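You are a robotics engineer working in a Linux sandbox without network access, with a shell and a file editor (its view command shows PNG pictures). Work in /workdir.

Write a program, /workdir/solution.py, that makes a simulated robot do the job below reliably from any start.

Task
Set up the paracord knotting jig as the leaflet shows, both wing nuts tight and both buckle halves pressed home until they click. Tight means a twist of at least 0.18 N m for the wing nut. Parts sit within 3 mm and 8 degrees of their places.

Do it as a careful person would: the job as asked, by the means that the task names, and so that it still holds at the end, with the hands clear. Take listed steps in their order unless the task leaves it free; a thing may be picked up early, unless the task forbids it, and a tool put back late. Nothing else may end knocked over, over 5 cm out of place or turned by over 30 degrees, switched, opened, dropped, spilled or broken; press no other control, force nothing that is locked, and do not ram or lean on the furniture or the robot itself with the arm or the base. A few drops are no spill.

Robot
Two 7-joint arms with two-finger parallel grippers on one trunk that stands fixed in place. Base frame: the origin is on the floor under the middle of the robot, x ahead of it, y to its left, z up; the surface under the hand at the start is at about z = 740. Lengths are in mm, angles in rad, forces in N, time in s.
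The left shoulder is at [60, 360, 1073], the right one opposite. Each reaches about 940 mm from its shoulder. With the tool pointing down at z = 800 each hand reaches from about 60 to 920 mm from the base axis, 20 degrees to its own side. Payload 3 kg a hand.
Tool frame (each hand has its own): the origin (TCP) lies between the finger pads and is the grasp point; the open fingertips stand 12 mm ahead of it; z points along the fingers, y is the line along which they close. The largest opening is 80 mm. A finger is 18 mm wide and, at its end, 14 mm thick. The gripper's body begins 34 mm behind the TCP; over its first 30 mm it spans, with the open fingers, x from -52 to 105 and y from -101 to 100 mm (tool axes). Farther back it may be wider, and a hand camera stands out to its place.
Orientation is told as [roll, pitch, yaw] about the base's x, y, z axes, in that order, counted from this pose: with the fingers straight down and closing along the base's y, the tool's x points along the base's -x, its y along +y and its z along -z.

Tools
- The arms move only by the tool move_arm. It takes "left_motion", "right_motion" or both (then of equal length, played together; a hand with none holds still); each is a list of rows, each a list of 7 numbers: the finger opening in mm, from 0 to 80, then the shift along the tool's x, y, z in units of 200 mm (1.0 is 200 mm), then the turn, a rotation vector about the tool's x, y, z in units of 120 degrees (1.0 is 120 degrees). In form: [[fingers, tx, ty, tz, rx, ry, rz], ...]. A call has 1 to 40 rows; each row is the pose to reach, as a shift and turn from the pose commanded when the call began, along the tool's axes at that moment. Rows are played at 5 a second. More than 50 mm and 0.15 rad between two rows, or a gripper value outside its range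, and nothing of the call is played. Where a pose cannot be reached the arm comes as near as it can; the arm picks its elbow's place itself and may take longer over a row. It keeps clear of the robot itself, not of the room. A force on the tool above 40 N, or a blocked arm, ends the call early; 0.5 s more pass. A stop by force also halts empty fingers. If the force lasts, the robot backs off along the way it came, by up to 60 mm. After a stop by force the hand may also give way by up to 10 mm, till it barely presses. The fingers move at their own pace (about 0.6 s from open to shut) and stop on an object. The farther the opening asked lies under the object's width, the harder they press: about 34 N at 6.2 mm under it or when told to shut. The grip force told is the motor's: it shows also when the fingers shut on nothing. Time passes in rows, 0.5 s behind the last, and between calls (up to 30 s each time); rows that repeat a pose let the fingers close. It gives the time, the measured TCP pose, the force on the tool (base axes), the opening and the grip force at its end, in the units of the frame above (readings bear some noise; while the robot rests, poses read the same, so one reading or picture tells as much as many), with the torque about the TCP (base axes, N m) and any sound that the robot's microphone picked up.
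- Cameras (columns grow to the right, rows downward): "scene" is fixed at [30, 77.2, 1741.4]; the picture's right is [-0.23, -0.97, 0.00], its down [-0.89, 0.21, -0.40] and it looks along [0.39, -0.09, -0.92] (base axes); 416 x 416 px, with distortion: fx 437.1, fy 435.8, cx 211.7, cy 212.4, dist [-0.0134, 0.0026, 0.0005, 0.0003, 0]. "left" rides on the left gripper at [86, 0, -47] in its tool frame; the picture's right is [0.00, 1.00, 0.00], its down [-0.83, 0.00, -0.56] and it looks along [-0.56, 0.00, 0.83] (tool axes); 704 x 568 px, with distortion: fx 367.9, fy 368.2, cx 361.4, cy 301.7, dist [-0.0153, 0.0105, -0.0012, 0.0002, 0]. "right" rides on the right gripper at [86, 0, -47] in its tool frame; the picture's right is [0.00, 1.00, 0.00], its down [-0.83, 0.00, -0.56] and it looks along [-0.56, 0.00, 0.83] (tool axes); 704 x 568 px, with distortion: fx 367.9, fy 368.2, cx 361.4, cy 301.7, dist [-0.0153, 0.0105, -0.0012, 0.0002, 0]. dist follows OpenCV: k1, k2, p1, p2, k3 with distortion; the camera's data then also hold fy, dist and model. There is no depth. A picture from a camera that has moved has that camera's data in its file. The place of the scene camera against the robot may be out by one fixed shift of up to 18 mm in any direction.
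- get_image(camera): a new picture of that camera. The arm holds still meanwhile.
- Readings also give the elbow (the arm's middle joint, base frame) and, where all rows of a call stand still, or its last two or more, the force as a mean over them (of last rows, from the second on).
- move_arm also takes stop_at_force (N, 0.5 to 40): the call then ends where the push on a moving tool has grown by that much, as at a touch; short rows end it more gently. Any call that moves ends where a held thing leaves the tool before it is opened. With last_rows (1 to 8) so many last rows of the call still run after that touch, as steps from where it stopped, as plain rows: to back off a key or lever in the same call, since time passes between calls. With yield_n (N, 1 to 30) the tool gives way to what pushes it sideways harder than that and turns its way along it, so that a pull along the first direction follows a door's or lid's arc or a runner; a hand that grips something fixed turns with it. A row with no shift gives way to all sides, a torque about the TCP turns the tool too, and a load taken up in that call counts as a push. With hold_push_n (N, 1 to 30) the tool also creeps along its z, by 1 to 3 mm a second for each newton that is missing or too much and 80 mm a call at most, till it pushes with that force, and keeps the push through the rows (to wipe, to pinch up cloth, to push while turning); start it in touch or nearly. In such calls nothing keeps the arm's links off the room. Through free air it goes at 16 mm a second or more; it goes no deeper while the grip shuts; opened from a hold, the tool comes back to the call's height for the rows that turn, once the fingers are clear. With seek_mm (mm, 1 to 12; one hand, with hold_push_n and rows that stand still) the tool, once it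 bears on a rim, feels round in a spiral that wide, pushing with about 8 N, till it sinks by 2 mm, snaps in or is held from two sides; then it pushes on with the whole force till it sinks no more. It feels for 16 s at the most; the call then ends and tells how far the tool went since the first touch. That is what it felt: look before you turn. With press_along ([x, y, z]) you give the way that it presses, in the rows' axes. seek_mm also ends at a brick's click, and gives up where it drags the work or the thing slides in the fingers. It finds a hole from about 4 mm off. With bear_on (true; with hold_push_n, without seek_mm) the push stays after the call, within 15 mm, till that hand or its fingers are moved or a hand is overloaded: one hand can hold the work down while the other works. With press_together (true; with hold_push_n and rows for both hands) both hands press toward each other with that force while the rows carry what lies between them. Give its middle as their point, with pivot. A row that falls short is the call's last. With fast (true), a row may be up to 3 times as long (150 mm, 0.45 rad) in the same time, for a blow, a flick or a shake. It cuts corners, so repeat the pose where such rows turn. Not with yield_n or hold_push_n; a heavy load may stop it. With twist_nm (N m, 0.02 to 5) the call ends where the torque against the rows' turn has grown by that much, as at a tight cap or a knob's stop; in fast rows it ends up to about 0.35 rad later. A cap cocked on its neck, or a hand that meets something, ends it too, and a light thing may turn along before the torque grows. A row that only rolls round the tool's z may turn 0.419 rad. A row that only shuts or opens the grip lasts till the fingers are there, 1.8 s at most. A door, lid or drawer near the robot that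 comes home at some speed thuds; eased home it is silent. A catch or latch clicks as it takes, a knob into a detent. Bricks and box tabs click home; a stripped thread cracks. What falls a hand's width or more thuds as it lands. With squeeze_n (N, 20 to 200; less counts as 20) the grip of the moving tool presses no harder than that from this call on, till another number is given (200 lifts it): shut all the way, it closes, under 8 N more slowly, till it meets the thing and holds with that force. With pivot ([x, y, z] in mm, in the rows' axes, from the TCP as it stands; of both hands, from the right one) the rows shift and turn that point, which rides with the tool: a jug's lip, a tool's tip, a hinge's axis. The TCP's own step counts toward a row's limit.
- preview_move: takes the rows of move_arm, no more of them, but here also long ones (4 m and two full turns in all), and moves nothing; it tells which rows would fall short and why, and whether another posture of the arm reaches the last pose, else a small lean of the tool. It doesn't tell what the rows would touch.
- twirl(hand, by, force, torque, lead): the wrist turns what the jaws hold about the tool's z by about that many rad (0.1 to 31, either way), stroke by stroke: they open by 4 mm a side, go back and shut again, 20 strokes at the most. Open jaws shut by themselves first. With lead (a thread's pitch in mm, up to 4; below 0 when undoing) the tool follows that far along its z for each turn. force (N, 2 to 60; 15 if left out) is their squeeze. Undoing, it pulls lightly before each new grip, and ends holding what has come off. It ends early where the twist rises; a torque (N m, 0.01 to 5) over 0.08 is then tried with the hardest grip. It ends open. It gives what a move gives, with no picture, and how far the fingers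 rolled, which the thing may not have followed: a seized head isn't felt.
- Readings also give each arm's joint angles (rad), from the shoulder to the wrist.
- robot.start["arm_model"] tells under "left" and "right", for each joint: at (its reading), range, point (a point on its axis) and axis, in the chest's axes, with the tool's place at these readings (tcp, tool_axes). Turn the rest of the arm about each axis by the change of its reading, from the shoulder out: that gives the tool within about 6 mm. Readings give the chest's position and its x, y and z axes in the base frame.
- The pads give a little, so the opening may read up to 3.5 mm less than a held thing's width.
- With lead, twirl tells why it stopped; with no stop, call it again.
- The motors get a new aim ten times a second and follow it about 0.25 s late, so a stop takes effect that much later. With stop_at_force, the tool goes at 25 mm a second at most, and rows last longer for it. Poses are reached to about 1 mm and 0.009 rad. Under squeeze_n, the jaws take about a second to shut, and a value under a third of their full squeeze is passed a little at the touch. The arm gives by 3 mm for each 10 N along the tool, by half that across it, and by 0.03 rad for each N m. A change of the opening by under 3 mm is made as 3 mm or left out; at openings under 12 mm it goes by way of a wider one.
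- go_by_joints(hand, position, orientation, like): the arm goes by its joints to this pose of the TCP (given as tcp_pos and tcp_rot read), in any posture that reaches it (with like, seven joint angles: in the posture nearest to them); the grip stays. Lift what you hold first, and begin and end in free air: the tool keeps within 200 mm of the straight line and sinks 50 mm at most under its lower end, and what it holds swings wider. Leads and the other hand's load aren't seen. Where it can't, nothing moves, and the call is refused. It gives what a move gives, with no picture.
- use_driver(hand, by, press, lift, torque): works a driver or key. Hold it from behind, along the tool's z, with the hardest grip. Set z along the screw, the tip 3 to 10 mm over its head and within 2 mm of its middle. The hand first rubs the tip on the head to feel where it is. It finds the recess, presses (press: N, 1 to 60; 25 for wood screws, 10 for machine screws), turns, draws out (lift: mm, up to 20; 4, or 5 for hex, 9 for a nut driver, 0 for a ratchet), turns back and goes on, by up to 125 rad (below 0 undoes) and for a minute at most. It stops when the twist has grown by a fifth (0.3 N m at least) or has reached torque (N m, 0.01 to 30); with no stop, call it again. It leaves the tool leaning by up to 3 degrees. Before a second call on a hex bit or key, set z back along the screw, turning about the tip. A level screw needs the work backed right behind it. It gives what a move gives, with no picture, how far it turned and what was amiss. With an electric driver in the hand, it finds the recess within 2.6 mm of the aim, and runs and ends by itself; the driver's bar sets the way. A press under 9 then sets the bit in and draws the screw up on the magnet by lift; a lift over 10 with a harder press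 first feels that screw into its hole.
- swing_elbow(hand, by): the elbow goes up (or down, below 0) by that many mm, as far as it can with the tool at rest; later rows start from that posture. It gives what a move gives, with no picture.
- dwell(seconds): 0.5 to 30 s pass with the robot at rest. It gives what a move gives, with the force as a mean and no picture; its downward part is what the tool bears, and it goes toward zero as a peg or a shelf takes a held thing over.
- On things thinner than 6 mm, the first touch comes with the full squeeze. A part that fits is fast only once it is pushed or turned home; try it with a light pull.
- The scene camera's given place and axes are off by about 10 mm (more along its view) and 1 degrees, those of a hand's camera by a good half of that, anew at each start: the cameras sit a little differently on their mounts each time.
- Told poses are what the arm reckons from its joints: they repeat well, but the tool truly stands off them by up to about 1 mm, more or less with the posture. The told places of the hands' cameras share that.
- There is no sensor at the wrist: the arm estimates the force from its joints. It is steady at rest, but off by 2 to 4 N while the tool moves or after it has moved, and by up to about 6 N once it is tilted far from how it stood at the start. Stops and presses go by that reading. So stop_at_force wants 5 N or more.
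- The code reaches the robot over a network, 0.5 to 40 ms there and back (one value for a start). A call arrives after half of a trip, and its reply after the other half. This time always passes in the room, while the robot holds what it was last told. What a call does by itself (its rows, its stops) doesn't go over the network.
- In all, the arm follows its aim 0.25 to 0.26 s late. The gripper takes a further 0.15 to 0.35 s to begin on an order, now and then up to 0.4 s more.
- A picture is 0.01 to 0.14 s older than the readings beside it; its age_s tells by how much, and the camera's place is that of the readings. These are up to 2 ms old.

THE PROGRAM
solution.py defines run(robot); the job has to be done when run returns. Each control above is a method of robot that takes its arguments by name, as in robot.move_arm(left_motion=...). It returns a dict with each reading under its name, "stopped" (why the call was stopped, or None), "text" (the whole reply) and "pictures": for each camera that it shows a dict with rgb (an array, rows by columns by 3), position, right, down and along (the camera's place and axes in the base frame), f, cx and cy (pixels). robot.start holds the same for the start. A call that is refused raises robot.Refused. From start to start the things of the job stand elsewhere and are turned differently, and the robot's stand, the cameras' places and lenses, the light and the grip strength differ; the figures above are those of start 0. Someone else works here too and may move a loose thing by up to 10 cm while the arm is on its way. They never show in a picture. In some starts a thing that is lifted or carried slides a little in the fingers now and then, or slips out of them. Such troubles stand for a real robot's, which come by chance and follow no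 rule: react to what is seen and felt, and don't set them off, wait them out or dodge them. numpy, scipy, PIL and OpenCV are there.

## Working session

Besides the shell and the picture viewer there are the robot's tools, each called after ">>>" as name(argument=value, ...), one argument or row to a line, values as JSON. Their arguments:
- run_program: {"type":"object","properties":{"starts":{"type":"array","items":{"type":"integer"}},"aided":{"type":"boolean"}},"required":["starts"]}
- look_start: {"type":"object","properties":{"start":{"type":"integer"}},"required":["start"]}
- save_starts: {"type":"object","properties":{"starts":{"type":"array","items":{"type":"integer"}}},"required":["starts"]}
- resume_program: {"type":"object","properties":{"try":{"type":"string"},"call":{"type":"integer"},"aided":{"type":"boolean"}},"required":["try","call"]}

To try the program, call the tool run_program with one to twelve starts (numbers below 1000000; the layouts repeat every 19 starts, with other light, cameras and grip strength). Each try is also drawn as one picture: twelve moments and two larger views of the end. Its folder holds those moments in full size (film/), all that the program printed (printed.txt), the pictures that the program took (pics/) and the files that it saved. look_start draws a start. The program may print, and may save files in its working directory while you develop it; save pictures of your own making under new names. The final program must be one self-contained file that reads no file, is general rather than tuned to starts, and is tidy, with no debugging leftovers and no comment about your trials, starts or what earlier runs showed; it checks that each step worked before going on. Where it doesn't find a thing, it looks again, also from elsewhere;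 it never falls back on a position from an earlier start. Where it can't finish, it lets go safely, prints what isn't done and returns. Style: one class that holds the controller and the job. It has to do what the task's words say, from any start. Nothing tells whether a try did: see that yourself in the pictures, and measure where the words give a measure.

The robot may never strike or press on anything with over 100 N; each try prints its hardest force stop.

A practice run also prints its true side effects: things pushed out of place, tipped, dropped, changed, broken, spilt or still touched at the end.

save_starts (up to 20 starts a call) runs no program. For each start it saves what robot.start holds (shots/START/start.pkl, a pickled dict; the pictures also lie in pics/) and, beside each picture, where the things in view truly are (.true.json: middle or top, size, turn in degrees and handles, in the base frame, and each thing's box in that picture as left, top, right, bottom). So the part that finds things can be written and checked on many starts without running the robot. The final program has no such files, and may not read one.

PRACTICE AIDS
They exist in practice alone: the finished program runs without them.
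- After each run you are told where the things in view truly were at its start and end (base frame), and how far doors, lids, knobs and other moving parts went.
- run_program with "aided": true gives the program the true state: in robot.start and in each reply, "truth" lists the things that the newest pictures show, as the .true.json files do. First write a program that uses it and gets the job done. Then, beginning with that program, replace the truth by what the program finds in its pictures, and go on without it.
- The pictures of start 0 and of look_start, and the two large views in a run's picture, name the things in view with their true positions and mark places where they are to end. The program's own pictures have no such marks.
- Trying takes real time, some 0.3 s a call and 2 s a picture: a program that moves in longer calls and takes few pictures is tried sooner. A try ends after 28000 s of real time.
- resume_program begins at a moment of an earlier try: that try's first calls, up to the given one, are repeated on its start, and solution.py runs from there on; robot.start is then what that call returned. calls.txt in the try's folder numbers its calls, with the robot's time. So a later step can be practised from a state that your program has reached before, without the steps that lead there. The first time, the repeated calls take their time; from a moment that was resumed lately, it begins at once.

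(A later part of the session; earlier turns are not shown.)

```bash
cd /workdir; cat src/d_parts.py src/e_hand.py src/i_steps.py
```

```text
# ---------------------------------------------------------------- the jig (origins on the parts' undersides, z up)

def both(half):
    return -half, half


TABLE = 740.0
STUDS = {"red": -175.0, "blue": 73.0}
STUD_Y, STUD_HEIGHT = -22.0, 44.0
PEG_HOLES, FID_HOLE, HOLE_Y = (-160.0, -105.0, -50.0, 5.0), 60.0, 38.0
POCKET_X, BOARD_HEIGHT = 150.0, 20.0
BOARD_HALF, RACK_HALF = np.array([200.0, 55.0]), np.array([105.0, 48.0])
ROD_PLACES = [(i * 14.5, j * 14.5) for i in (1, -1) for j in (1, -1)]

BOARD = shape(
    [box(both(200), both(55), (-BOARD_HEIGHT, 0))]
    + [lathe([(0, 2.9), (43, 2.9)], x, STUD_Y) for x in STUDS.values()]
    + [lathe([(0, 2.9), (11, 2.9)], x, STUD_Y) for x in (STUDS["red"] + 30, STUDS["blue"] - 30)],
    [circle(x, HOLE_Y, 0, 4.2) for x in PEG_HOLES]
    + [circle(FID_HOLE, HOLE_Y, 0, 3.4), rectangle(-60, 14.1, 0, 260.2, 12.2), rectangle(POCKET_X, 0, 0, 57.2, 57.2)],
    step=2.5)

RACK = shape([box(both(105), both(48), (-BOARD_HEIGHT, 0))], step=2.5)
RACK_HOLES = {"rod": [(x, y) for x in (-75.5, -25, 25, 75.5) for y in both(24)], "fid": [(75, 20), (-75, -20)]}
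LEAFLET = shape([apply(pose(turn=Y * 0.56), box((0, 3), both(212), (0, 300)))], step=4)
STAND = shape([*LEAFLET.pieces, box((0, 185), both(212), (0, 3))], step=4)
SURROUNDINGS = [shape([piece], step=4000) for piece in (  # from the foot of the leaflet, behind the board's middle
    box(both(2000), both(2000), (-40, 0)),  # the bench
    box((196, 400), both(2000), (0, 2000)),  # the wall, with its light switch
    box((-330, 195), (-2000, -550), (0, 70)), box((-20, 195), (-2000, -550), (0, 270)))]  # the next workplace


def prongs(x, zs):
    return [box((x - 2.1, x + 2.1), (y - 2, y + 2), zs) for y in (-8.7, 0, 8.7)]


def strap_loop(z):
    sides = [box(both(3.6), (sign * 11.7, sign * 14.8), (z, z + 6)) for sign in (1, -1)]
    return sides + [box(both(3.4), both(14.8), (z + 6, z + 10.6))]


def square_plate(half, height, hole, *more):
    return shape([box(both(half), both(half), (0, height))], [circle(*p, height, hole) for p in ROD_PLACES] + [*more])


END_BLOCK, MATE_X = box(both(43.9), both(19.9), (0, 26)), 33.0
END_HOLES = [circle(x, 0, 26, 3.6) for x in (-28, 2)]
WING = [(6.5, 2.5), (15.0, 6.9), (17.7, 19.1), (12.0, 20.0), (6.5, 9.0)]
BODIES = {
    "red block": shape([END_BLOCK, box((27.9, 38.1), both(14.8), (26, 45.8))],
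                       END_HOLES + [rectangle(MATE_X, 0, 45.8, 6.6, 23.4)]),
    "blue block": shape([END_BLOCK, box((27.9, 38.1), both(14.8), (26, 30)), *prongs(MATE_X, (30, 47.7))], END_HOLES),
    "collar": shape([lathe([(0, 10.05), (1, 11.05), (8.7, 11.05), (9.7, 10.05)])], [circle(0, 0, 9, 3.5)], 1.0),
    "wing nut": shape([lathe([(0, 7.4), (11, 7.4)])]
                      + [np.array([(x, sign * r, z) for r, z in WING for x in both(1.5)]) for sign in (1, -1)],
                      [circle(0, 0, 11, 3.2)], 1.0),
    "orange buckle": shape([box(both(5.2), both(14.8), (16.5, 26.2)), *prongs(0, (0, 16.5)), *strap_loop(26.2)], step=1.0),
    "purple buckle": shape([box(both(5.2), both(14.8), zs) for zs in ((0, 18.3), (18.3, 21.8))] + strap_loop(21.8),
                           [rectangle(0, 0, 0, 6.6, 23.2)[::-1]], 1.0),
    "rod block": square_plate(28, 36, 5.45, circle(0, 0, 36, 6.05)),
    "ball": shape([lathe([(14.25 * (1 - np.cos(a)), 14.25 * np.sin(a) + 0.01) for a in np.linspace(0, np.pi, 13)])]),
    "rod": shape([lathe([(0, 3.2), (1.8, 5), (82.7, 5)]), lathe([(82.7, 3), (94, 3), (95.4, 1.85)])]),
    "spacer": square_plate(25, 10, 3.75),
    "peg": shape([lathe([(0, 2.25), (1.6, 3.85), (15.2, 3.85)]), lathe([(15.2, 6.85), (17.8, 6.85), (22.3, 4.8)]),
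                  lathe([(22.3, 4.8), (27.3, 4.8)]),
                  lathe([(27.3, 4.8), (30.5, 6.85), (38.6, 6.85), (40.7, 4.9)])], [circle(0, 0, 40.7, 4.9)], 1.0),
    "fid": shape([lathe([(0, 1.5), (1.4, 2.9), (66, 2.9), (79.7, 0.85)])]),
}


def rest(body, turn, period, level=0.0, seat=0.0):
    """A way to lie: the part's pose over its middle on the ground, its extent and the turn that repeats it.

    Level is the height at which its colour shows best from above, seat how deep it stands in a rack's hole."""
    corners = apply(pose(turn=turn), np.vstack(body.pieces))
    low, high = corners.min(0), corners.max(0)
    volumes = np.array([ConvexHull(piece).volume for piece in body.pieces])
    core = np.vstack([0.55 * piece[::1 + len(piece) // 9] + 0.45 * piece.mean(0)
                      for piece, share in zip(body.pieces, volumes / volumes.max()) if share > 0.045])
    return Record(pose=pose([*-(low + high)[:2] / 2, -low[2] - seat], turn), size=high - low, period=period, seat=seat,
                  upright=not np.any(turn), rolled=abs(pose(turn=turn)[2, 1]) > 0.25,
                  level=(level or 0.7 * (high - low)[2]) - seat, body=only(body, body.points[:, 2] >= seat - 0.1),
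                  core=core[core[:, 2] >= seat])


def make_kind(name, count, tone, level, period, rolls=(), seat=0.0):
    """A kind of part. It may stand in a rack or on the ground, or lie on its side, rolled by one of these angles."""
    body = BODIES[name]
    standing = rest(body, Z * 0, period, level)
    lying = [rest(body, turn_of(pose(turn=Y * np.pi / 2) @ pose(turn=Z * roll)), 2 * np.pi) for roll in rolls]
    return Record(name=name, count=count, tone=tone, body=body, period=period, standing=standing, lying=[*lying, None][0],
                  rests=[rest(body, Z * 0, period, level, seat)] * (seat > 0) + [standing, *lying])


KINDS = {kind.name: kind for kind in [
    make_kind("red block", 1, "red", 22, 2 * np.pi),
    make_kind("blue block", 1, "blue", 22, 2 * np.pi),
    make_kind("collar", 2, "white", 8, 0),
    make_kind("wing nut", 2, "steel", 14, np.pi, [0, 0.17, -0.17, 0.34, -0.34]),
    make_kind("orange buckle", 1, "red", 32, np.pi, [0], 15),
    make_kind("purple buckle", 1, "purple", 27, np.pi, [0], 15),
    make_kind("rod block", 1, "dark wood", 30, np.pi / 2),
    make_kind("ball", 1, "yellow", 17, 0),
    make_kind("rod", 4, "steel", 89, 0, [0], 15),
    make_kind("spacer", 1, "black", 8, np.pi / 2),
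    make_kind("peg", 4, "yellow", 37, 0, [0], 15),
    make_kind("fid", 1, "green", 60, 0, [0], 15),
]}
SEARCH_ORDER = ["red block", "blue block", "rod block", "spacer", "ball", "collar", "orange buckle", "purple buckle",
                "peg", "fid", "rod", "wing nut"]  # the plainest first


# ---------------------------------------------------------------- the hand and its camera

def fingers(opening):
    """The finger ends as their own camera sees them, in the tool frame."""
    side = [(-7.7, -6.15), (9.0, -6.15), (9.0, 8.2), (7.0, 10.8), (-5.7, 10.8), (-7.7, 8.2)]
    pieces = []
    for sign in (1, -1):
        y = lambda *offsets: [sign * (opening / 2 + offset) for offset in offsets]
        pieces += [np.array([(x, at, z) for x, z in side for at in ys]) for ys in (y(-0.45, 9.1), y(9.1, 14.0))]
        pieces.append(np.vstack([box((-7.7, 9), y(7.9, 15.3), [-6.16]), box(both(10.5), y(15.2, 23.1), [-20.3])]))
    return shape(pieces, step=1.0)


@cache
def finger_cover(opening):
    """What the fingers hide from a camera, with a little margin."""
    ys = [sign * (opening / 2 + np.array([-0.7, 15.0, 18.0, 36.0])) for sign in (1, -1)]
    return shape([np.vstack([box(both(9.8), y[:2], (-6.5, 11.5)), box(both(12), y[2:], [-36])]) for y in ys], step=50)


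def twist_map(T, frame):
    """Turns a small motion, told in the frame's axes, into the same motion in T's axes."""
    D = inverse(T) @ frame
    R = D[:3, :3]
    return np.block([[R, np.cross(D[:3, 3], R.T).T], [np.zeros((3, 3)), R]])


def seat_camera(view):
    """The camera's rough seat on its mount, from where it sees the open fingers."""
    pads, bare = fingers(view.opening), Record(**{**vars(view), "blockers": [], "camera": view.told})
    right, down, _ = view.told[:3, :3].T
    sight = unit(view.tool[:3, 3] - view.told[:3, 3])
    tries = [moved(view.tool, sight * depth) for depth in np.arange(-24, 24.1, 1.2)]
    seats = [refine([bare], pads, T, T, [3] * 3 + [0.01] * 3, (5, 4, 3, 2, 1.5))
             for _, T in sweep(bare, pads, tries, 18, (right, down), 2.0)[:8]]
    seat = max(seats, key=lambda T: support(bare, pads, T)[0])
    mount = inverse(view.told) @ view.tool @ inverse(seat) @ view.told
    view.camera = view.told @ mount
    return mount


def calibrate(views, board):
    """The camera's true seat on its mount and the board's pose, from views of the board and the open fingers."""
    pads, mount = fingers(views[0].opening), seat_camera(views[0])
    bare = [Record(**{**vars(view), "blockers": []}) for view in views]
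    state, start = np.r_[mount[:3, 3], turn_of(mount), np.zeros(4)], board
    spread = np.array([9, 9, 9, 0.015, 0.015, 0.015, 9, 9, 2, 0.1])
    wobble = np.diag(np.array([0.3] * 3 + [0.001] * 3) ** 2)
    for round_, reaches in enumerate([(7, 5, 4, 3, 2), (4, 3, 2, 1.5), (2, 1.5, 1.5)]):
        normal = np.diag(spread ** -2.0)
        pull = -normal @ state
        for view, clear in zip(views, bare):
            view.camera = clear.camera = view.told @ mount
            guess = board if round_ else sweep(view, BOARD, [board], 14, blur=2.0)[0][1]
            for seen, body, T, begin in ((view, BOARD, board, guess), (clear, pads, view.tool, view.tool)):
                fit = refine([seen], body, begin, T, [3] * 3 + [0.02] * 3, reaches)
                trust = firmness(seen, body, fit) / 4
                trust = np.linalg.solve(np.eye(6) + trust @ wobble * (1.0 if body is BOARD else 0.5), trust)
                gap = np.r_[(inverse(T) @ fit)[:3, 3], turn_of(inverse(T) @ fit)]
                rates = np.hstack([-twist_map(T, view.camera), np.eye(6)[:, [0, 1, 2, 5]] * (body is BOARD)])
                normal += rates.T @ trust @ rates
                pull += rates.T @ trust @ gap
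        state = state + np.linalg.solve(normal, pull)
        mount, board = pose(state[:3], state[3:6]), start @ flat(*state[6:])
    for view in views:
        view.camera = view.told @ mount
    return mount, board


# ---------------------------------------------------------------- the leaflet's steps, and how each part is held

def make_step(name, base, place, entry, rest=3.0):
    """The part goes to this place on its base. It meets the base entry mm higher, and slides in freely to rest mm."""
    return Record(kind=KINDS[name], base=base, place=place, entry=entry, rest=rest)


ROD_FOOT, PITCH, TIGHT = 16.0, 1.0, 0.3
STEPS = [
    make_step("red block", "board", flat(STUDS["red"] + 28, STUD_Y, 0), STUD_HEIGHT),
    make_step("blue block", "board", flat(STUDS["blue"] - 28, STUD_Y, 0, np.pi), STUD_HEIGHT),
    *[make_step("collar", "board", flat(x, STUD_Y, 26), STUD_HEIGHT - 26) for x in STUDS.values()],
    *[make_step("wing nut", "board", flat(x, STUD_Y, 35), STUD_HEIGHT - 35, 8) for x in STUDS.values()],
    make_step("orange buckle", "red block", flat(MATE_X, 0, 30.5), 15.3, 10),
    make_step("purple buckle", "blue block", flat(MATE_X, 0, 30), 17.7, 13),
    make_step("rod block", "board", flat(POCKET_X, 0, -14), 14),
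    make_step("ball", "rod block", flat(0, 0, 34.7), 2),
    *[make_step("rod", "rod block", flat(x, y, ROD_FOOT), 36 - ROD_FOOT) for x, y in ROD_PLACES],
    make_step("spacer", "rod block", flat(0, 0, ROD_FOOT + 82.7), 12),
    *[make_step("peg", "board", flat(x, HOLE_Y, -14.6), 14) for x in PEG_HOLES[::-1]],
    make_step("fid", "board", flat(FID_HOLE, HOLE_Y, -15), 15),
]

UPRIGHT_GRIPS = {  # width, then the TCP's places (along the pads, height): those for fitting, and more for carrying
    "red block": (40, [(-24, 22)], [(x, z) for x in (-35, -12, 5, 20, 34) for z in (22, 30)]),
    "collar": (22, [(0, 13)], []),
    "wing nut": (15.5, [(0, 14.5)], []),
    "orange buckle": (10.5, [(0, 31.5)], []),
    "purple buckle": (10.5, [(0, 24)], []),
    "rod block": (56, [(0, 29), (0, 38)], [(18, 34), (-18, 34)]),
    "ball": (28.5, [(0, 17.5), (0, 22)], []),
    "rod": (10, [(0, 76), (0, 84)], []),
    "spacer": (50, [(0, 13)], [(16, 13), (-16, 13)]),
    "peg": (13.7, [(0, 27), (0, 36)], []),
    "fid": (5.8, [(0, 56), (0, 64)], []),
}
UPRIGHT_GRIPS["blue block"] = UPRIGHT_GRIPS["red block"]
CROSSWISE_GRIPS = {  # on lying parts: width, and the TCP's place along the part; the first is the one to stand it up from
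    "wing nut": [(35.4, 20), (35.4, 14), (35.4, 24)],
    "orange buckle": [(30, 17), (30, 25), (30, 34)],
    "purple buckle": [(30, 1.5), (30, 9), (30, 17), (30, 29)],
    "rod": [(10, 42), (10, 20), (10, 66)],
    "peg": [(7.7, 4), (13.7, 24), (13.7, 36)],
    "fid": [(5.8, 24), (5.8, 40), (5.8, 56)],
}
LENGTHWISE_GRIPS = {  # width, and the TCP's places across the part
    "wing nut": (12.6, [0]), "orange buckle": (36.8, [0, 8, -8]), "purple buckle": (32.4, [0, 10, -10]), "peg": (40.7, [0]),
}
LEANS = (0.0, 0.18, -0.18, 0.35, -0.35, 0.52, -0.52, -0.7)
FINGER_ROOMS, WING_ROOM = (10.0, 20.0, 5.0), 32.0
HOVER, SLIDE = 70.0, 20.0  # the height to look from before a grip; how far a load may slide in the fingers


def lowest_grip(lean):
    """The TCP's height when the finger ends are just clear of the ground."""
    return 1.2 + 12.4 * np.cos(lean) + 9 * abs(np.sin(lean))


def upright_grip(kind, place, lean, flip, least=0.0):
    """The tool's pose on a standing part: on an end block across its width, on the others across their thickness."""
    yaw = 0.0 if kind.period > np.pi else np.pi / 2
    tool = flat(0, 0, max(place[1], least + lowest_grip(lean)), yaw) @ tool_pose((place[0], 0, 0), np.pi * flip, lean)
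    return Record(pose=tool, width=UPRIGHT_GRIPS[kind.name][0], place=place, lean=lean, flip=flip, slant=np.eye(4))


def lying_grip(way, width, along, lean, quarter=0, aside=0.0):
    """The tool's pose on a lying part, with the camera toward the part's foot or so many quarter turns from it."""
    tool = tool_pose((along - way.size[0] / 2, aside, lowest_grip(lean)), quarter * np.pi / 2, lean)
    return Record(pose=inverse(way.pose) @ tool, width=width, lean=lean, slant=np.eye(4))


def slanted(grips, axis, angle):
    """The same grips, come at askew about an axis of the part. The fingers turn the part into line as they shut."""
    return [Record(**{**vars(grip), "slant": pose(grip.pose[:3, 3], axis * sign * angle) @ pose(-grip.pose[:3, 3])})
            for grip in grips for sign in (1, -1)]


def fitting_grips(kind, places, least=0.0):
    flips = range(1 + (kind.period > np.pi))
    return [upright_grip(kind, place, lean, flip, least) for lean in LEANS for place in places for flip in flips]


def carrying_grips(kind, way):
    """All grips on a part that rests this way."""
    if way.upright:
        grips = fitting_grips(kind, UPRIGHT_GRIPS[kind.name][1] + UPRIGHT_GRIPS[kind.name][2], way.seat)
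        by_the_head = [grip for grip in grips if kind.name == "peg" and not way.seat and grip.place[1] > 30]
        return grips + slanted(by_the_head, Y, 0.3) + slanted(by_the_head, Y, 0.55)
    length, asides = LENGTHWISE_GRIPS.get(kind.name, (0, []))
    crosswise = [lying_grip(way, *grip, lean, quarter) for grip in CROSSWISE_GRIPS[kind.name] for lean in LEANS
                 for quarter in (0, 2) if not way.rolled]
    lengthwise = [lying_grip(way, length, length / 2, lean, quarter, aside) for aside in asides for lean in LEANS
                  for quarter in (1, 3)]
    return crosswise + lengthwise + slanted(crosswise * ("buckle" in kind.name), X, 0.25)


def giving_grips(kind):
    """The grips on a lying part that leave its head to the other hand."""
    leans = {"orange buckle": (0.3, 0.42, 0.2), "purple buckle": (0.0,)}.get(kind.name, (0.0, 0.18))
    return [lying_grip(kind.lying, *CROSSWISE_GRIPS[kind.name][0], lean) for lean in leans]


def tipping_grips(way):
    """The grips on a lying nut, each with the tilt that is left when the hand has leant over as far as it can."""
    return [(lying_grip(way, *CROSSWISE_GRIPS["wing nut"][0], lean, 2 * (lean > 0)),
             np.pi / 2 - abs(lean) - (0.88 if lean > 0 else 0.62)) for lean in (0.18, 0.35, 0.5, -0.44, -0.6, -0.78)]
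```

```bash
cd /workdir; cat src/g_find.py src/h_space.py; cat dev/x6.py dev/build.py
```

```text
# ---------------------------------------------------------------- finding things

def clear_mask(view):
    """Where nothing that is known blocks the view."""
    mask = np.ones(view.image.shape[:2], np.float32)
    for body, T in view.blockers:
        for piece in body.pieces:
            pixels = project(view, apply(T, piece)).clip(-3000, 3000).astype(np.int32)
            cv2.fillConvexPoly(mask, cv2.convexHull(pixels), 0.0)
    mask[[0, -1]] = mask[:, [0, -1]] = 0
    return mask


def make_grid(low, high, step):
    xs, ys = (np.arange(a, b, step) for a, b in zip(low, high))
    return Record(places=np.dstack(np.meshgrid(xs, ys)), step=step, size=(len(xs), len(ys)))


def tone_map(views, tone, grid, z):
    """For each grid place at level z: the share of the views that show the tone there, and if any shows it."""
    votes, seen = np.zeros((2, *grid.size[::-1]), np.float32)
    for view in views:
        if view.fields.get("blockers") != len(view.blockers):
            view.fields.update(blockers=len(view.blockers), clear=clear_mask(view))
        back = inverse(view.camera)
        warp = view.lens @ np.column_stack([back[:3, :2] * grid.step, apply(back, [*grid.places[0, 0], z])])
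        depth = apply(back, np.dstack([grid.places, np.full(votes.shape, z)]))[..., 2] if warp[2, :2].any() else 1
        shown, clear = (cv2.warpPerspective(mask, warp, grid.size, flags=cv2.INTER_LINEAR | cv2.WARP_INVERSE_MAP)
                        for mask in (tone_mask(view, tone), view.fields["clear"]))
        votes += shown * clear * (depth > 0)
        seen += clear * (depth > 0)
    return votes / np.maximum(seen, 0.5), seen > 0.5


def inside(T, half, places):
    """Which places lie over the rectangle with this pose and half size."""
    return (abs((places[..., :2] - T[:2, 3]) @ T[:2, :2]) < half).all(-1)


def patch_scores(share, grid, size, band, yaw):
    """Weighs a turned rectangle against the two fullest of the four bands along its sides."""
    reach = int((norm(np.array(size)) / 2 + 1.5 * band) / grid.step) + 1
    places = np.dstack(np.meshgrid(*[np.arange(-reach, reach + 1) * grid.step] * 2))
    x, y = np.array(size) / 2
    zones = [((0, 0), (x, y))] + [((sign * (x + band), 0), (band / 2, y)) for sign in (1, -1)] \
        + [((0, sign * (y + band)), (x, band / 2)) for sign in (1, -1)]
    kernels = [inside(flat(0, 0, 0, yaw) @ flat(*middle, 0), half, places).astype(np.float32) for middle, half in zones]
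    inner, *sides = (cv2.filter2D(share, -1, kernel / kernel.sum(), borderType=0) for kernel in kernels)
    return inner - np.sort(sides, axis=0)[2:].mean(0)


def find_patches(share, grid, size, band, yaws, count, allowed=1.0):
    """The best places (score, x, y, yaw) for a rectangle of one tone, each at least its width from the others."""
    scores = np.array([patch_scores(share, grid, size, band, yaw) for yaw in yaws])
    best, found = scores.max(0) * allowed, []
    for _ in range(count):
        at = np.unravel_index(best.argmax(), best.shape)
        found.append((best[at], *grid.places[at], yaws[scores[:, at[0], at[1]].argmax()]))
        best[inside(flat(*found[-1][1:3], 0, found[-1][3]), np.maximum(size, 13) * 0.9, grid.places)] = 0
    return found


def find_mat(views, grid, z):
    """The pose and half size of the mat on the bench."""
    mat = cv2.morphologyEx((tone_map(views, "mat", grid, z)[0] > 0.6).astype(np.uint8), cv2.MORPH_OPEN, np.ones((3, 3)))
    _, labels, stats, _ = cv2.connectedComponentsWithStats(mat)
    large = 1 + np.flatnonzero(stats[1:, cv2.CC_STAT_AREA] > 0.1 * stats[1:, cv2.CC_STAT_AREA].max())
    middle, size, angle = cv2.minAreaRect(grid.places[np.isin(labels, large)].astype(np.float32))
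    return flat(*middle, z, np.radians(angle)), np.array(size) / 2


def backing(views, body, T):
    """How well the edges of all views bear out the pose."""
    hits, shares = np.array([support(view, body, T) for view in views]).T
    return (hits * shares).sum() / max(shares.sum(), 0.8)


def find_slabs(views, body, tone, grid, z, size):
    """The board or the racks: (backing, pose) of the likeliest places, best first."""
    share, seen = tone_map(views, tone, grid, z)
    share = np.where(seen, (share + 1 - tone_map(views, "mat", grid, z)[0]) / 2, 0.4).astype(np.float32)
    results = []
    for _, x, y, yaw in find_patches(share, grid, size, 14, np.arange(45) * np.pi / 45, 4):
        view = max(views, key=lambda v: support(v, body, flat(x, y, z, yaw))[1])
        fits = []
        for turn in (0, np.pi):
            tries = sweep(view, body, [flat(x, y, z, yaw + turn + d) for d in np.arange(-3, 4) * 0.02], 14, blur=1.5)
            fits += [refine(views, body, T, T, [4, 4, 0, 0, 0, 0.03]) for _, T in tries[:1]]
        results += sorted([(backing(views, body, T), T) for T in fits], key=lambda r: -r[0])[:1]
    return sorted(results, key=lambda r: -r[0])


def find_leaflet(views, board):
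    """The leaflet's pose, from the part of the mat behind the board that its stand covers."""
    grid = make_grid(board[:2, 3] + (40, -400), board[:2, 3] + (300, 400), 3)
    covered = (tone_map(views, "mat", grid, TABLE)[0] < 0.1).astype(np.float32)
    guesses = [flat(x, y, TABLE, yaw) @ pose((-50, 0, 0))
               for _, x, y, yaw in find_patches(covered, grid, (100, 424), 12, np.arange(-10, 11) * 0.02, 3)]
    views = [Record(**{**vars(view), "blockers": view.blockers + [(BOARD, moved(board, 3 * X))]}) for view in views]
    tries = [guesses[0] @ flat(0, 0, 0, angle) for angle in np.arange(-4, 5) * 0.02]
    guesses += [T for view in views[:2] for _, T in sweep(view, LEAFLET, tries, 70, blur=2.0)[:1]]
    fits = [refine(views, LEAFLET, T, T, [5, 8, 0, 0, 0, 0.02], (8, 6, 4, 3, 2)) for T in guesses]
    return max(fits, key=lambda T: backing(views, LEAFLET, T))


def likeness(views, kind, way, T):
    """How much the views show a part of this kind at this pose: by its edges and by its colour."""
    points, shown, seen = apply(T, way.core), 0.0, 0
    for view in views:
        visible = points[in_sight(view, points)]
        if len(visible):
            shown += sample(tone_mask(view, kind.tone), project(view, visible)).sum()
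            seen += len(visible)
    return backing(views, way.body, T) * min(1.0, 0.3 + 2 * shown / max(seen, 1))


def lay(views, kind, way, x, y, z, yaws, span):
    """The best fit of a part that lies this way near the place."""
    poses = [flat(x, y, z, yaw) @ way.pose for yaw in yaws]
    shown = lambda view: in_sight(view, apply(poses[0], way.core)).mean()
    views = [view for view in views if shown(view) > 0.3]
    best = Record(kind=kind, score=0.0, pose=poses[0], way=way)
    for view in sorted(views, key=lambda v: norm(v.camera[:3, 3] - (x, y, z)) / shown(v) ** 2)[:2]:
        for _, T in sweep(view, way.body, poses, span)[:2]:
            middle = pose(apply(T, way.core).mean(0))
            T = refine(views, way.body, T, middle, [3, 3, 0, 0, 0, 0.1 * (way.period > 0)], (3, 2, 1.5, 1.5))
            score = likeness(views, kind, way, T)
            if score > best.score:
                best.score, best.pose = score, T
    return best


def find_candidates(views, kind, way, grid, scene, region, count, thorough):
    """Fits of parts that lie this way in the region: on the table, on or in a rack, or on the board."""
    on_racks = np.any([inside(T, RACK_HALF, grid.places) for T in scene.racks], axis=0)
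    on_board = inside(scene.board, BOARD_HALF, grid.places)
    top, spots = scene.board[2, 3], []
    counted = inside(scene.mat, scene.mat_half + 6, grid.places) | (kind.tone not in DULL_TONES)
    levels = [(top - BOARD_HEIGHT, ~on_racks & ~on_board), (top, on_racks | on_board & thorough)]
    for z, allowed in [(top, on_racks)] if way.seat else levels:
        share = tone_map(views, kind.tone, grid, z + way.level)[0] * counted
        yaws = np.arange(0, min(way.period, np.pi), np.pi / 12) if way.period else [0.0]
        if (share * allowed * region).any():
            patches = find_patches(share, grid, way.size[:2] * 0.95, 8, yaws, count, allowed & region)
            spots += [(*patch, z) for patch in patches if patch[0] > 0.08]
    spots = [spot[1:] for spot in sorted(spots, reverse=True)[:count] if spot[0] > 0.3 * max(spots)[0] or thorough]
    holes = [apply(T, (*hole, 0)) for T in scene.racks for hole in RACK_HOLES.get(kind.name, []) if way.seat]
    spots += [(x, y, 0, z) for x, y, z in holes if region[norm(grid.places - (x, y)) < 3].any()]
    turns = np.arange(0, way.period, min(0.17, 7 / norm(way.size[:2]))) if way.period else np.zeros(1)
    return [lay(views, kind, way, x, y, z, yaw + turns, 6 + 0.14 * max(way.size[:2])) for x, y, yaw, z in spots]


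def covers(body, T, places, margin):
    """Which places lie under the body, or within the margin of it."""
    sides = ConvexHull(apply(T, np.vstack(body.pieces))[:, :2]).equations
    return (places[..., :2] @ sides[:, :2].T + sides[:, 2]).max(-1) < margin


def overlaps(part, others):
    """Whether the part takes up much the same ground as one of the others."""
    core = apply(part.pose, part.way.core)
    return any(covers(other.kind.body, other.pose, core, 1).mean() > 0.3 for other in others)


def find_parts(views, kind, count, grid, scene, region, others, thorough=False):
    """Up to count parts of one kind in the region that stand clear of the others."""
    for other in others:
        region = region & ~covers(other.kind.body, other.pose, grid.places, 3)
    candidates, chosen = [], []
    for way in kind.rests:
        candidates += find_candidates(views, kind, way, grid, scene, region, count + 2 + 4 * thorough, thorough)
        chosen = []
        for part in sorted(candidates, key=lambda c: -c.score):
            if part.score > 0.36 and not overlaps(part, [*others, *chosen]):
                chosen.append(part)
        if kind.name == "rod" and len(chosen) >= count:
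            break
    return chosen[:count]


# ---------------------------------------------------------------- room to move

SHOULDER = np.array([60.0, 360.0, 1073.0])
UPPER_ARM, FOREARM = 326.6, 392.8
ROLL_RANGE, WRIST_BACK, ARM_FOLDED, ARM_STRAIGHT = 2.75, -0.45, 210.0, 708.0


@cache
def hand_shape(opening):
    """The hand in the tool frame. The finger ends are cut short, since they have to come near the ground."""
    pieces = [np.vstack([box(both(22), both(102), [-34]), box(both(33), both(103), (-50, -105))]),
              box((-53, -30), both(22), (-46, -100)),
              np.vstack([box([30], both(25), (-44, -100)), box([106], both(25), (-57, -100))]),
              lathe([(-100, 55), (-300, 60)])[::2]]
    for sign in (1, -1):
        y = lambda outer: (sign * opening / 2, sign * (opening / 2 + outer))
        pieces += [box(both(9), y(14), (-6, 8)), np.vstack([box(both(9), y(15), [-6]), box(both(12), y(34), [-34])])]
    return shape(pieces, step=7)


def distance(body, T, points):
    """How far the nearest of the points lies outside the body."""
    over = apply(inverse(T), points) @ body.planes[:, :3].T + body.planes[:, 3]
    return np.maximum.reduceat(over, body.starts, axis=1).min(initial=999.0)


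def gaps(body, T, obstacles):
    """The body's gap to each obstacle (body, pose) that is near."""
    mine, result = apply(T, body.sparse), [99.0]
    for other, U in obstacles:
        theirs = apply(U, other.sparse)
        near_them = ((mine > theirs.min(0) - 25) & (mine < theirs.max(0) + 25)).all(1)
        near_me = ((theirs > mine.min(0) - 25) & (theirs < mine.max(0) + 25)).all(1)
        if near_them.any() or near_me.any():
            result.append(min(distance(other, U, mine[near_them]), distance(body, T, theirs[near_me])))
    return np.array(result)


def nearby(obstacles, T):
    """The obstacles that a hand at this place might touch."""
    return [(body, U) for body, U in obstacles if distance(body, U, T[:3, 3] + Z * [[0], [80]]) < 170]


def attitude(side, T):
    """The tool's swing off the vertical (two angles), its yaw, and its roll off the middle of the last joint."""
    axis = np.cross(-Z, T[:3, 2])
    swing = unit(axis) * np.arctan2(norm(axis), -T[2, 2])
    middle = np.arctan2(T[1, 3] - side * SHOULDER[1], T[0, 3] - SHOULDER[0]) - side * np.pi / 4
    roll = wrap(yaw_of(pose(turn=-swing) @ T @ pose(turn=TOOL_DOWN)) - middle)
    return np.array([swing[0], swing[1], middle + roll]), roll


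def between(side, start, end, shift, turn):
    """Poses from start to end at most this far apart, turning the way that the last joint can go."""
    first, last = attitude(side, start)[0], attitude(side, end)[0]
    way = end[:3, 3] - start[:3, 3]
    count = int(np.ceil(max(norm(way) / shift, norm(last - first) / turn, 1)))
    poses = []
    for t in np.arange(1, count + 1) / count:
        angles = first + t * (last - first)
        poses.append(pose(start[:3, 3] + t * way, [*angles[:2], 0]) @ tool_pose((0, 0, 0), angles[2]))
    return poses


def leeway(side, T):
    """How much nearer to the shoulder the wrist could come (mm) and how much farther, and the wrist's bend."""
    flange = T[:3, 3] - 207 * T[:3, 2] - SHOULDER * (1, side, 1)
    wrist = flange - 88 * unit(flange - (flange @ T[:3, 2]) * T[:3, 2])
    length = norm(wrist)
    corner = np.clip((FOREARM ** 2 + length ** 2 - UPPER_ARM ** 2) / (2 * FOREARM * length), -1, 1)
    bend = np.arccos(wrist @ T[:3, 2] / length) - np.arccos(corner) - 0.21
    return min(length - ARM_FOLDED, 200 * (bend - WRIST_BACK)), ARM_STRAIGHT - length, bend


def into_reach(side, T, least=(25, 25)):
    """The pose, moved away from the shoulder or toward it till the arm has that much leeway both ways."""
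    for _ in range(150):
        folded, stretched = np.less(leeway(side, T)[:2], least)
        if folded == stretched:
            break
        T = moved(T, (2 if folded else -2) * unit((T[:3, 3] - SHOULDER * (1, side, 1)) * (1, 1, 0)))
    return T


def above(T, height):
    """The tool drawn up from this pose, in the plane of its pads."""
    return moved(T, height * unit(Z - T[2, 1] * T[:3, 1]))


def strain(side, T):
    """How awkward the pose is for the arm on this side; infinite where it is out of reach."""
    (inward, outward, bend), roll, across = leeway(side, T), abs(attitude(side, T)[1]), max(0, -side * T[1, 3])
    if min(inward, outward) < 0 or roll > ROLL_RANGE or across > 340:
        return np.inf
    return 1.5 * np.exp(-outward / 25) + 1.5 * np.exp(-inward / 12) + 0.6 * np.exp(-bend / 0.3) \
        + 0.6 * (roll / ROLL_RANGE) ** 4 + 4 * np.exp((roll - ROLL_RANGE) / 0.08) \
        + 0.1 * abs(wrap(yaw_of(T) - np.pi)) + across / 500 + (across / 300) ** 4


def turns(period):
    """The turns about its axis after which a part looks the same."""
    return np.array([flat(0, 0, 0, yaw) for yaw in np.arange(0, 2 * np.pi - 0.01, period or np.pi / 12)])


def experiment(j):
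    if CFG.get('recover'): j.recover(CFG['recover'])
    j.run()
"""build.py <experiment file|final> [checkpoint.pkl] [key=value ...]"""
import sys,glob,base64,re
src=''.join(open(f).read() for f in sorted(glob.glob('/workdir/src/[a-z]_*.py')))
if sys.argv[1]=='final':
    src=''.join(l for l in src.splitlines(True) if not l.strip().startswith('self.note(')).rstrip()+'\n'
else:
    cfg={}
    for a in sys.argv[2:]:
        if a.endswith('.pkl'): cfg['resume']=base64.b64encode(open(a,'rb').read()).decode()
        else: k,v=a.split('=',1); cfg[k]=eval(v)
    src+=f'\nCFG={cfg!r}\n'+open('/workdir/dev/harness.py').read()+open(sys.argv[1]).read()
compile(src,'solution.py','exec'); open('/workdir/solution.py','w').write(src); print(len(src.splitlines()),'lines')
```

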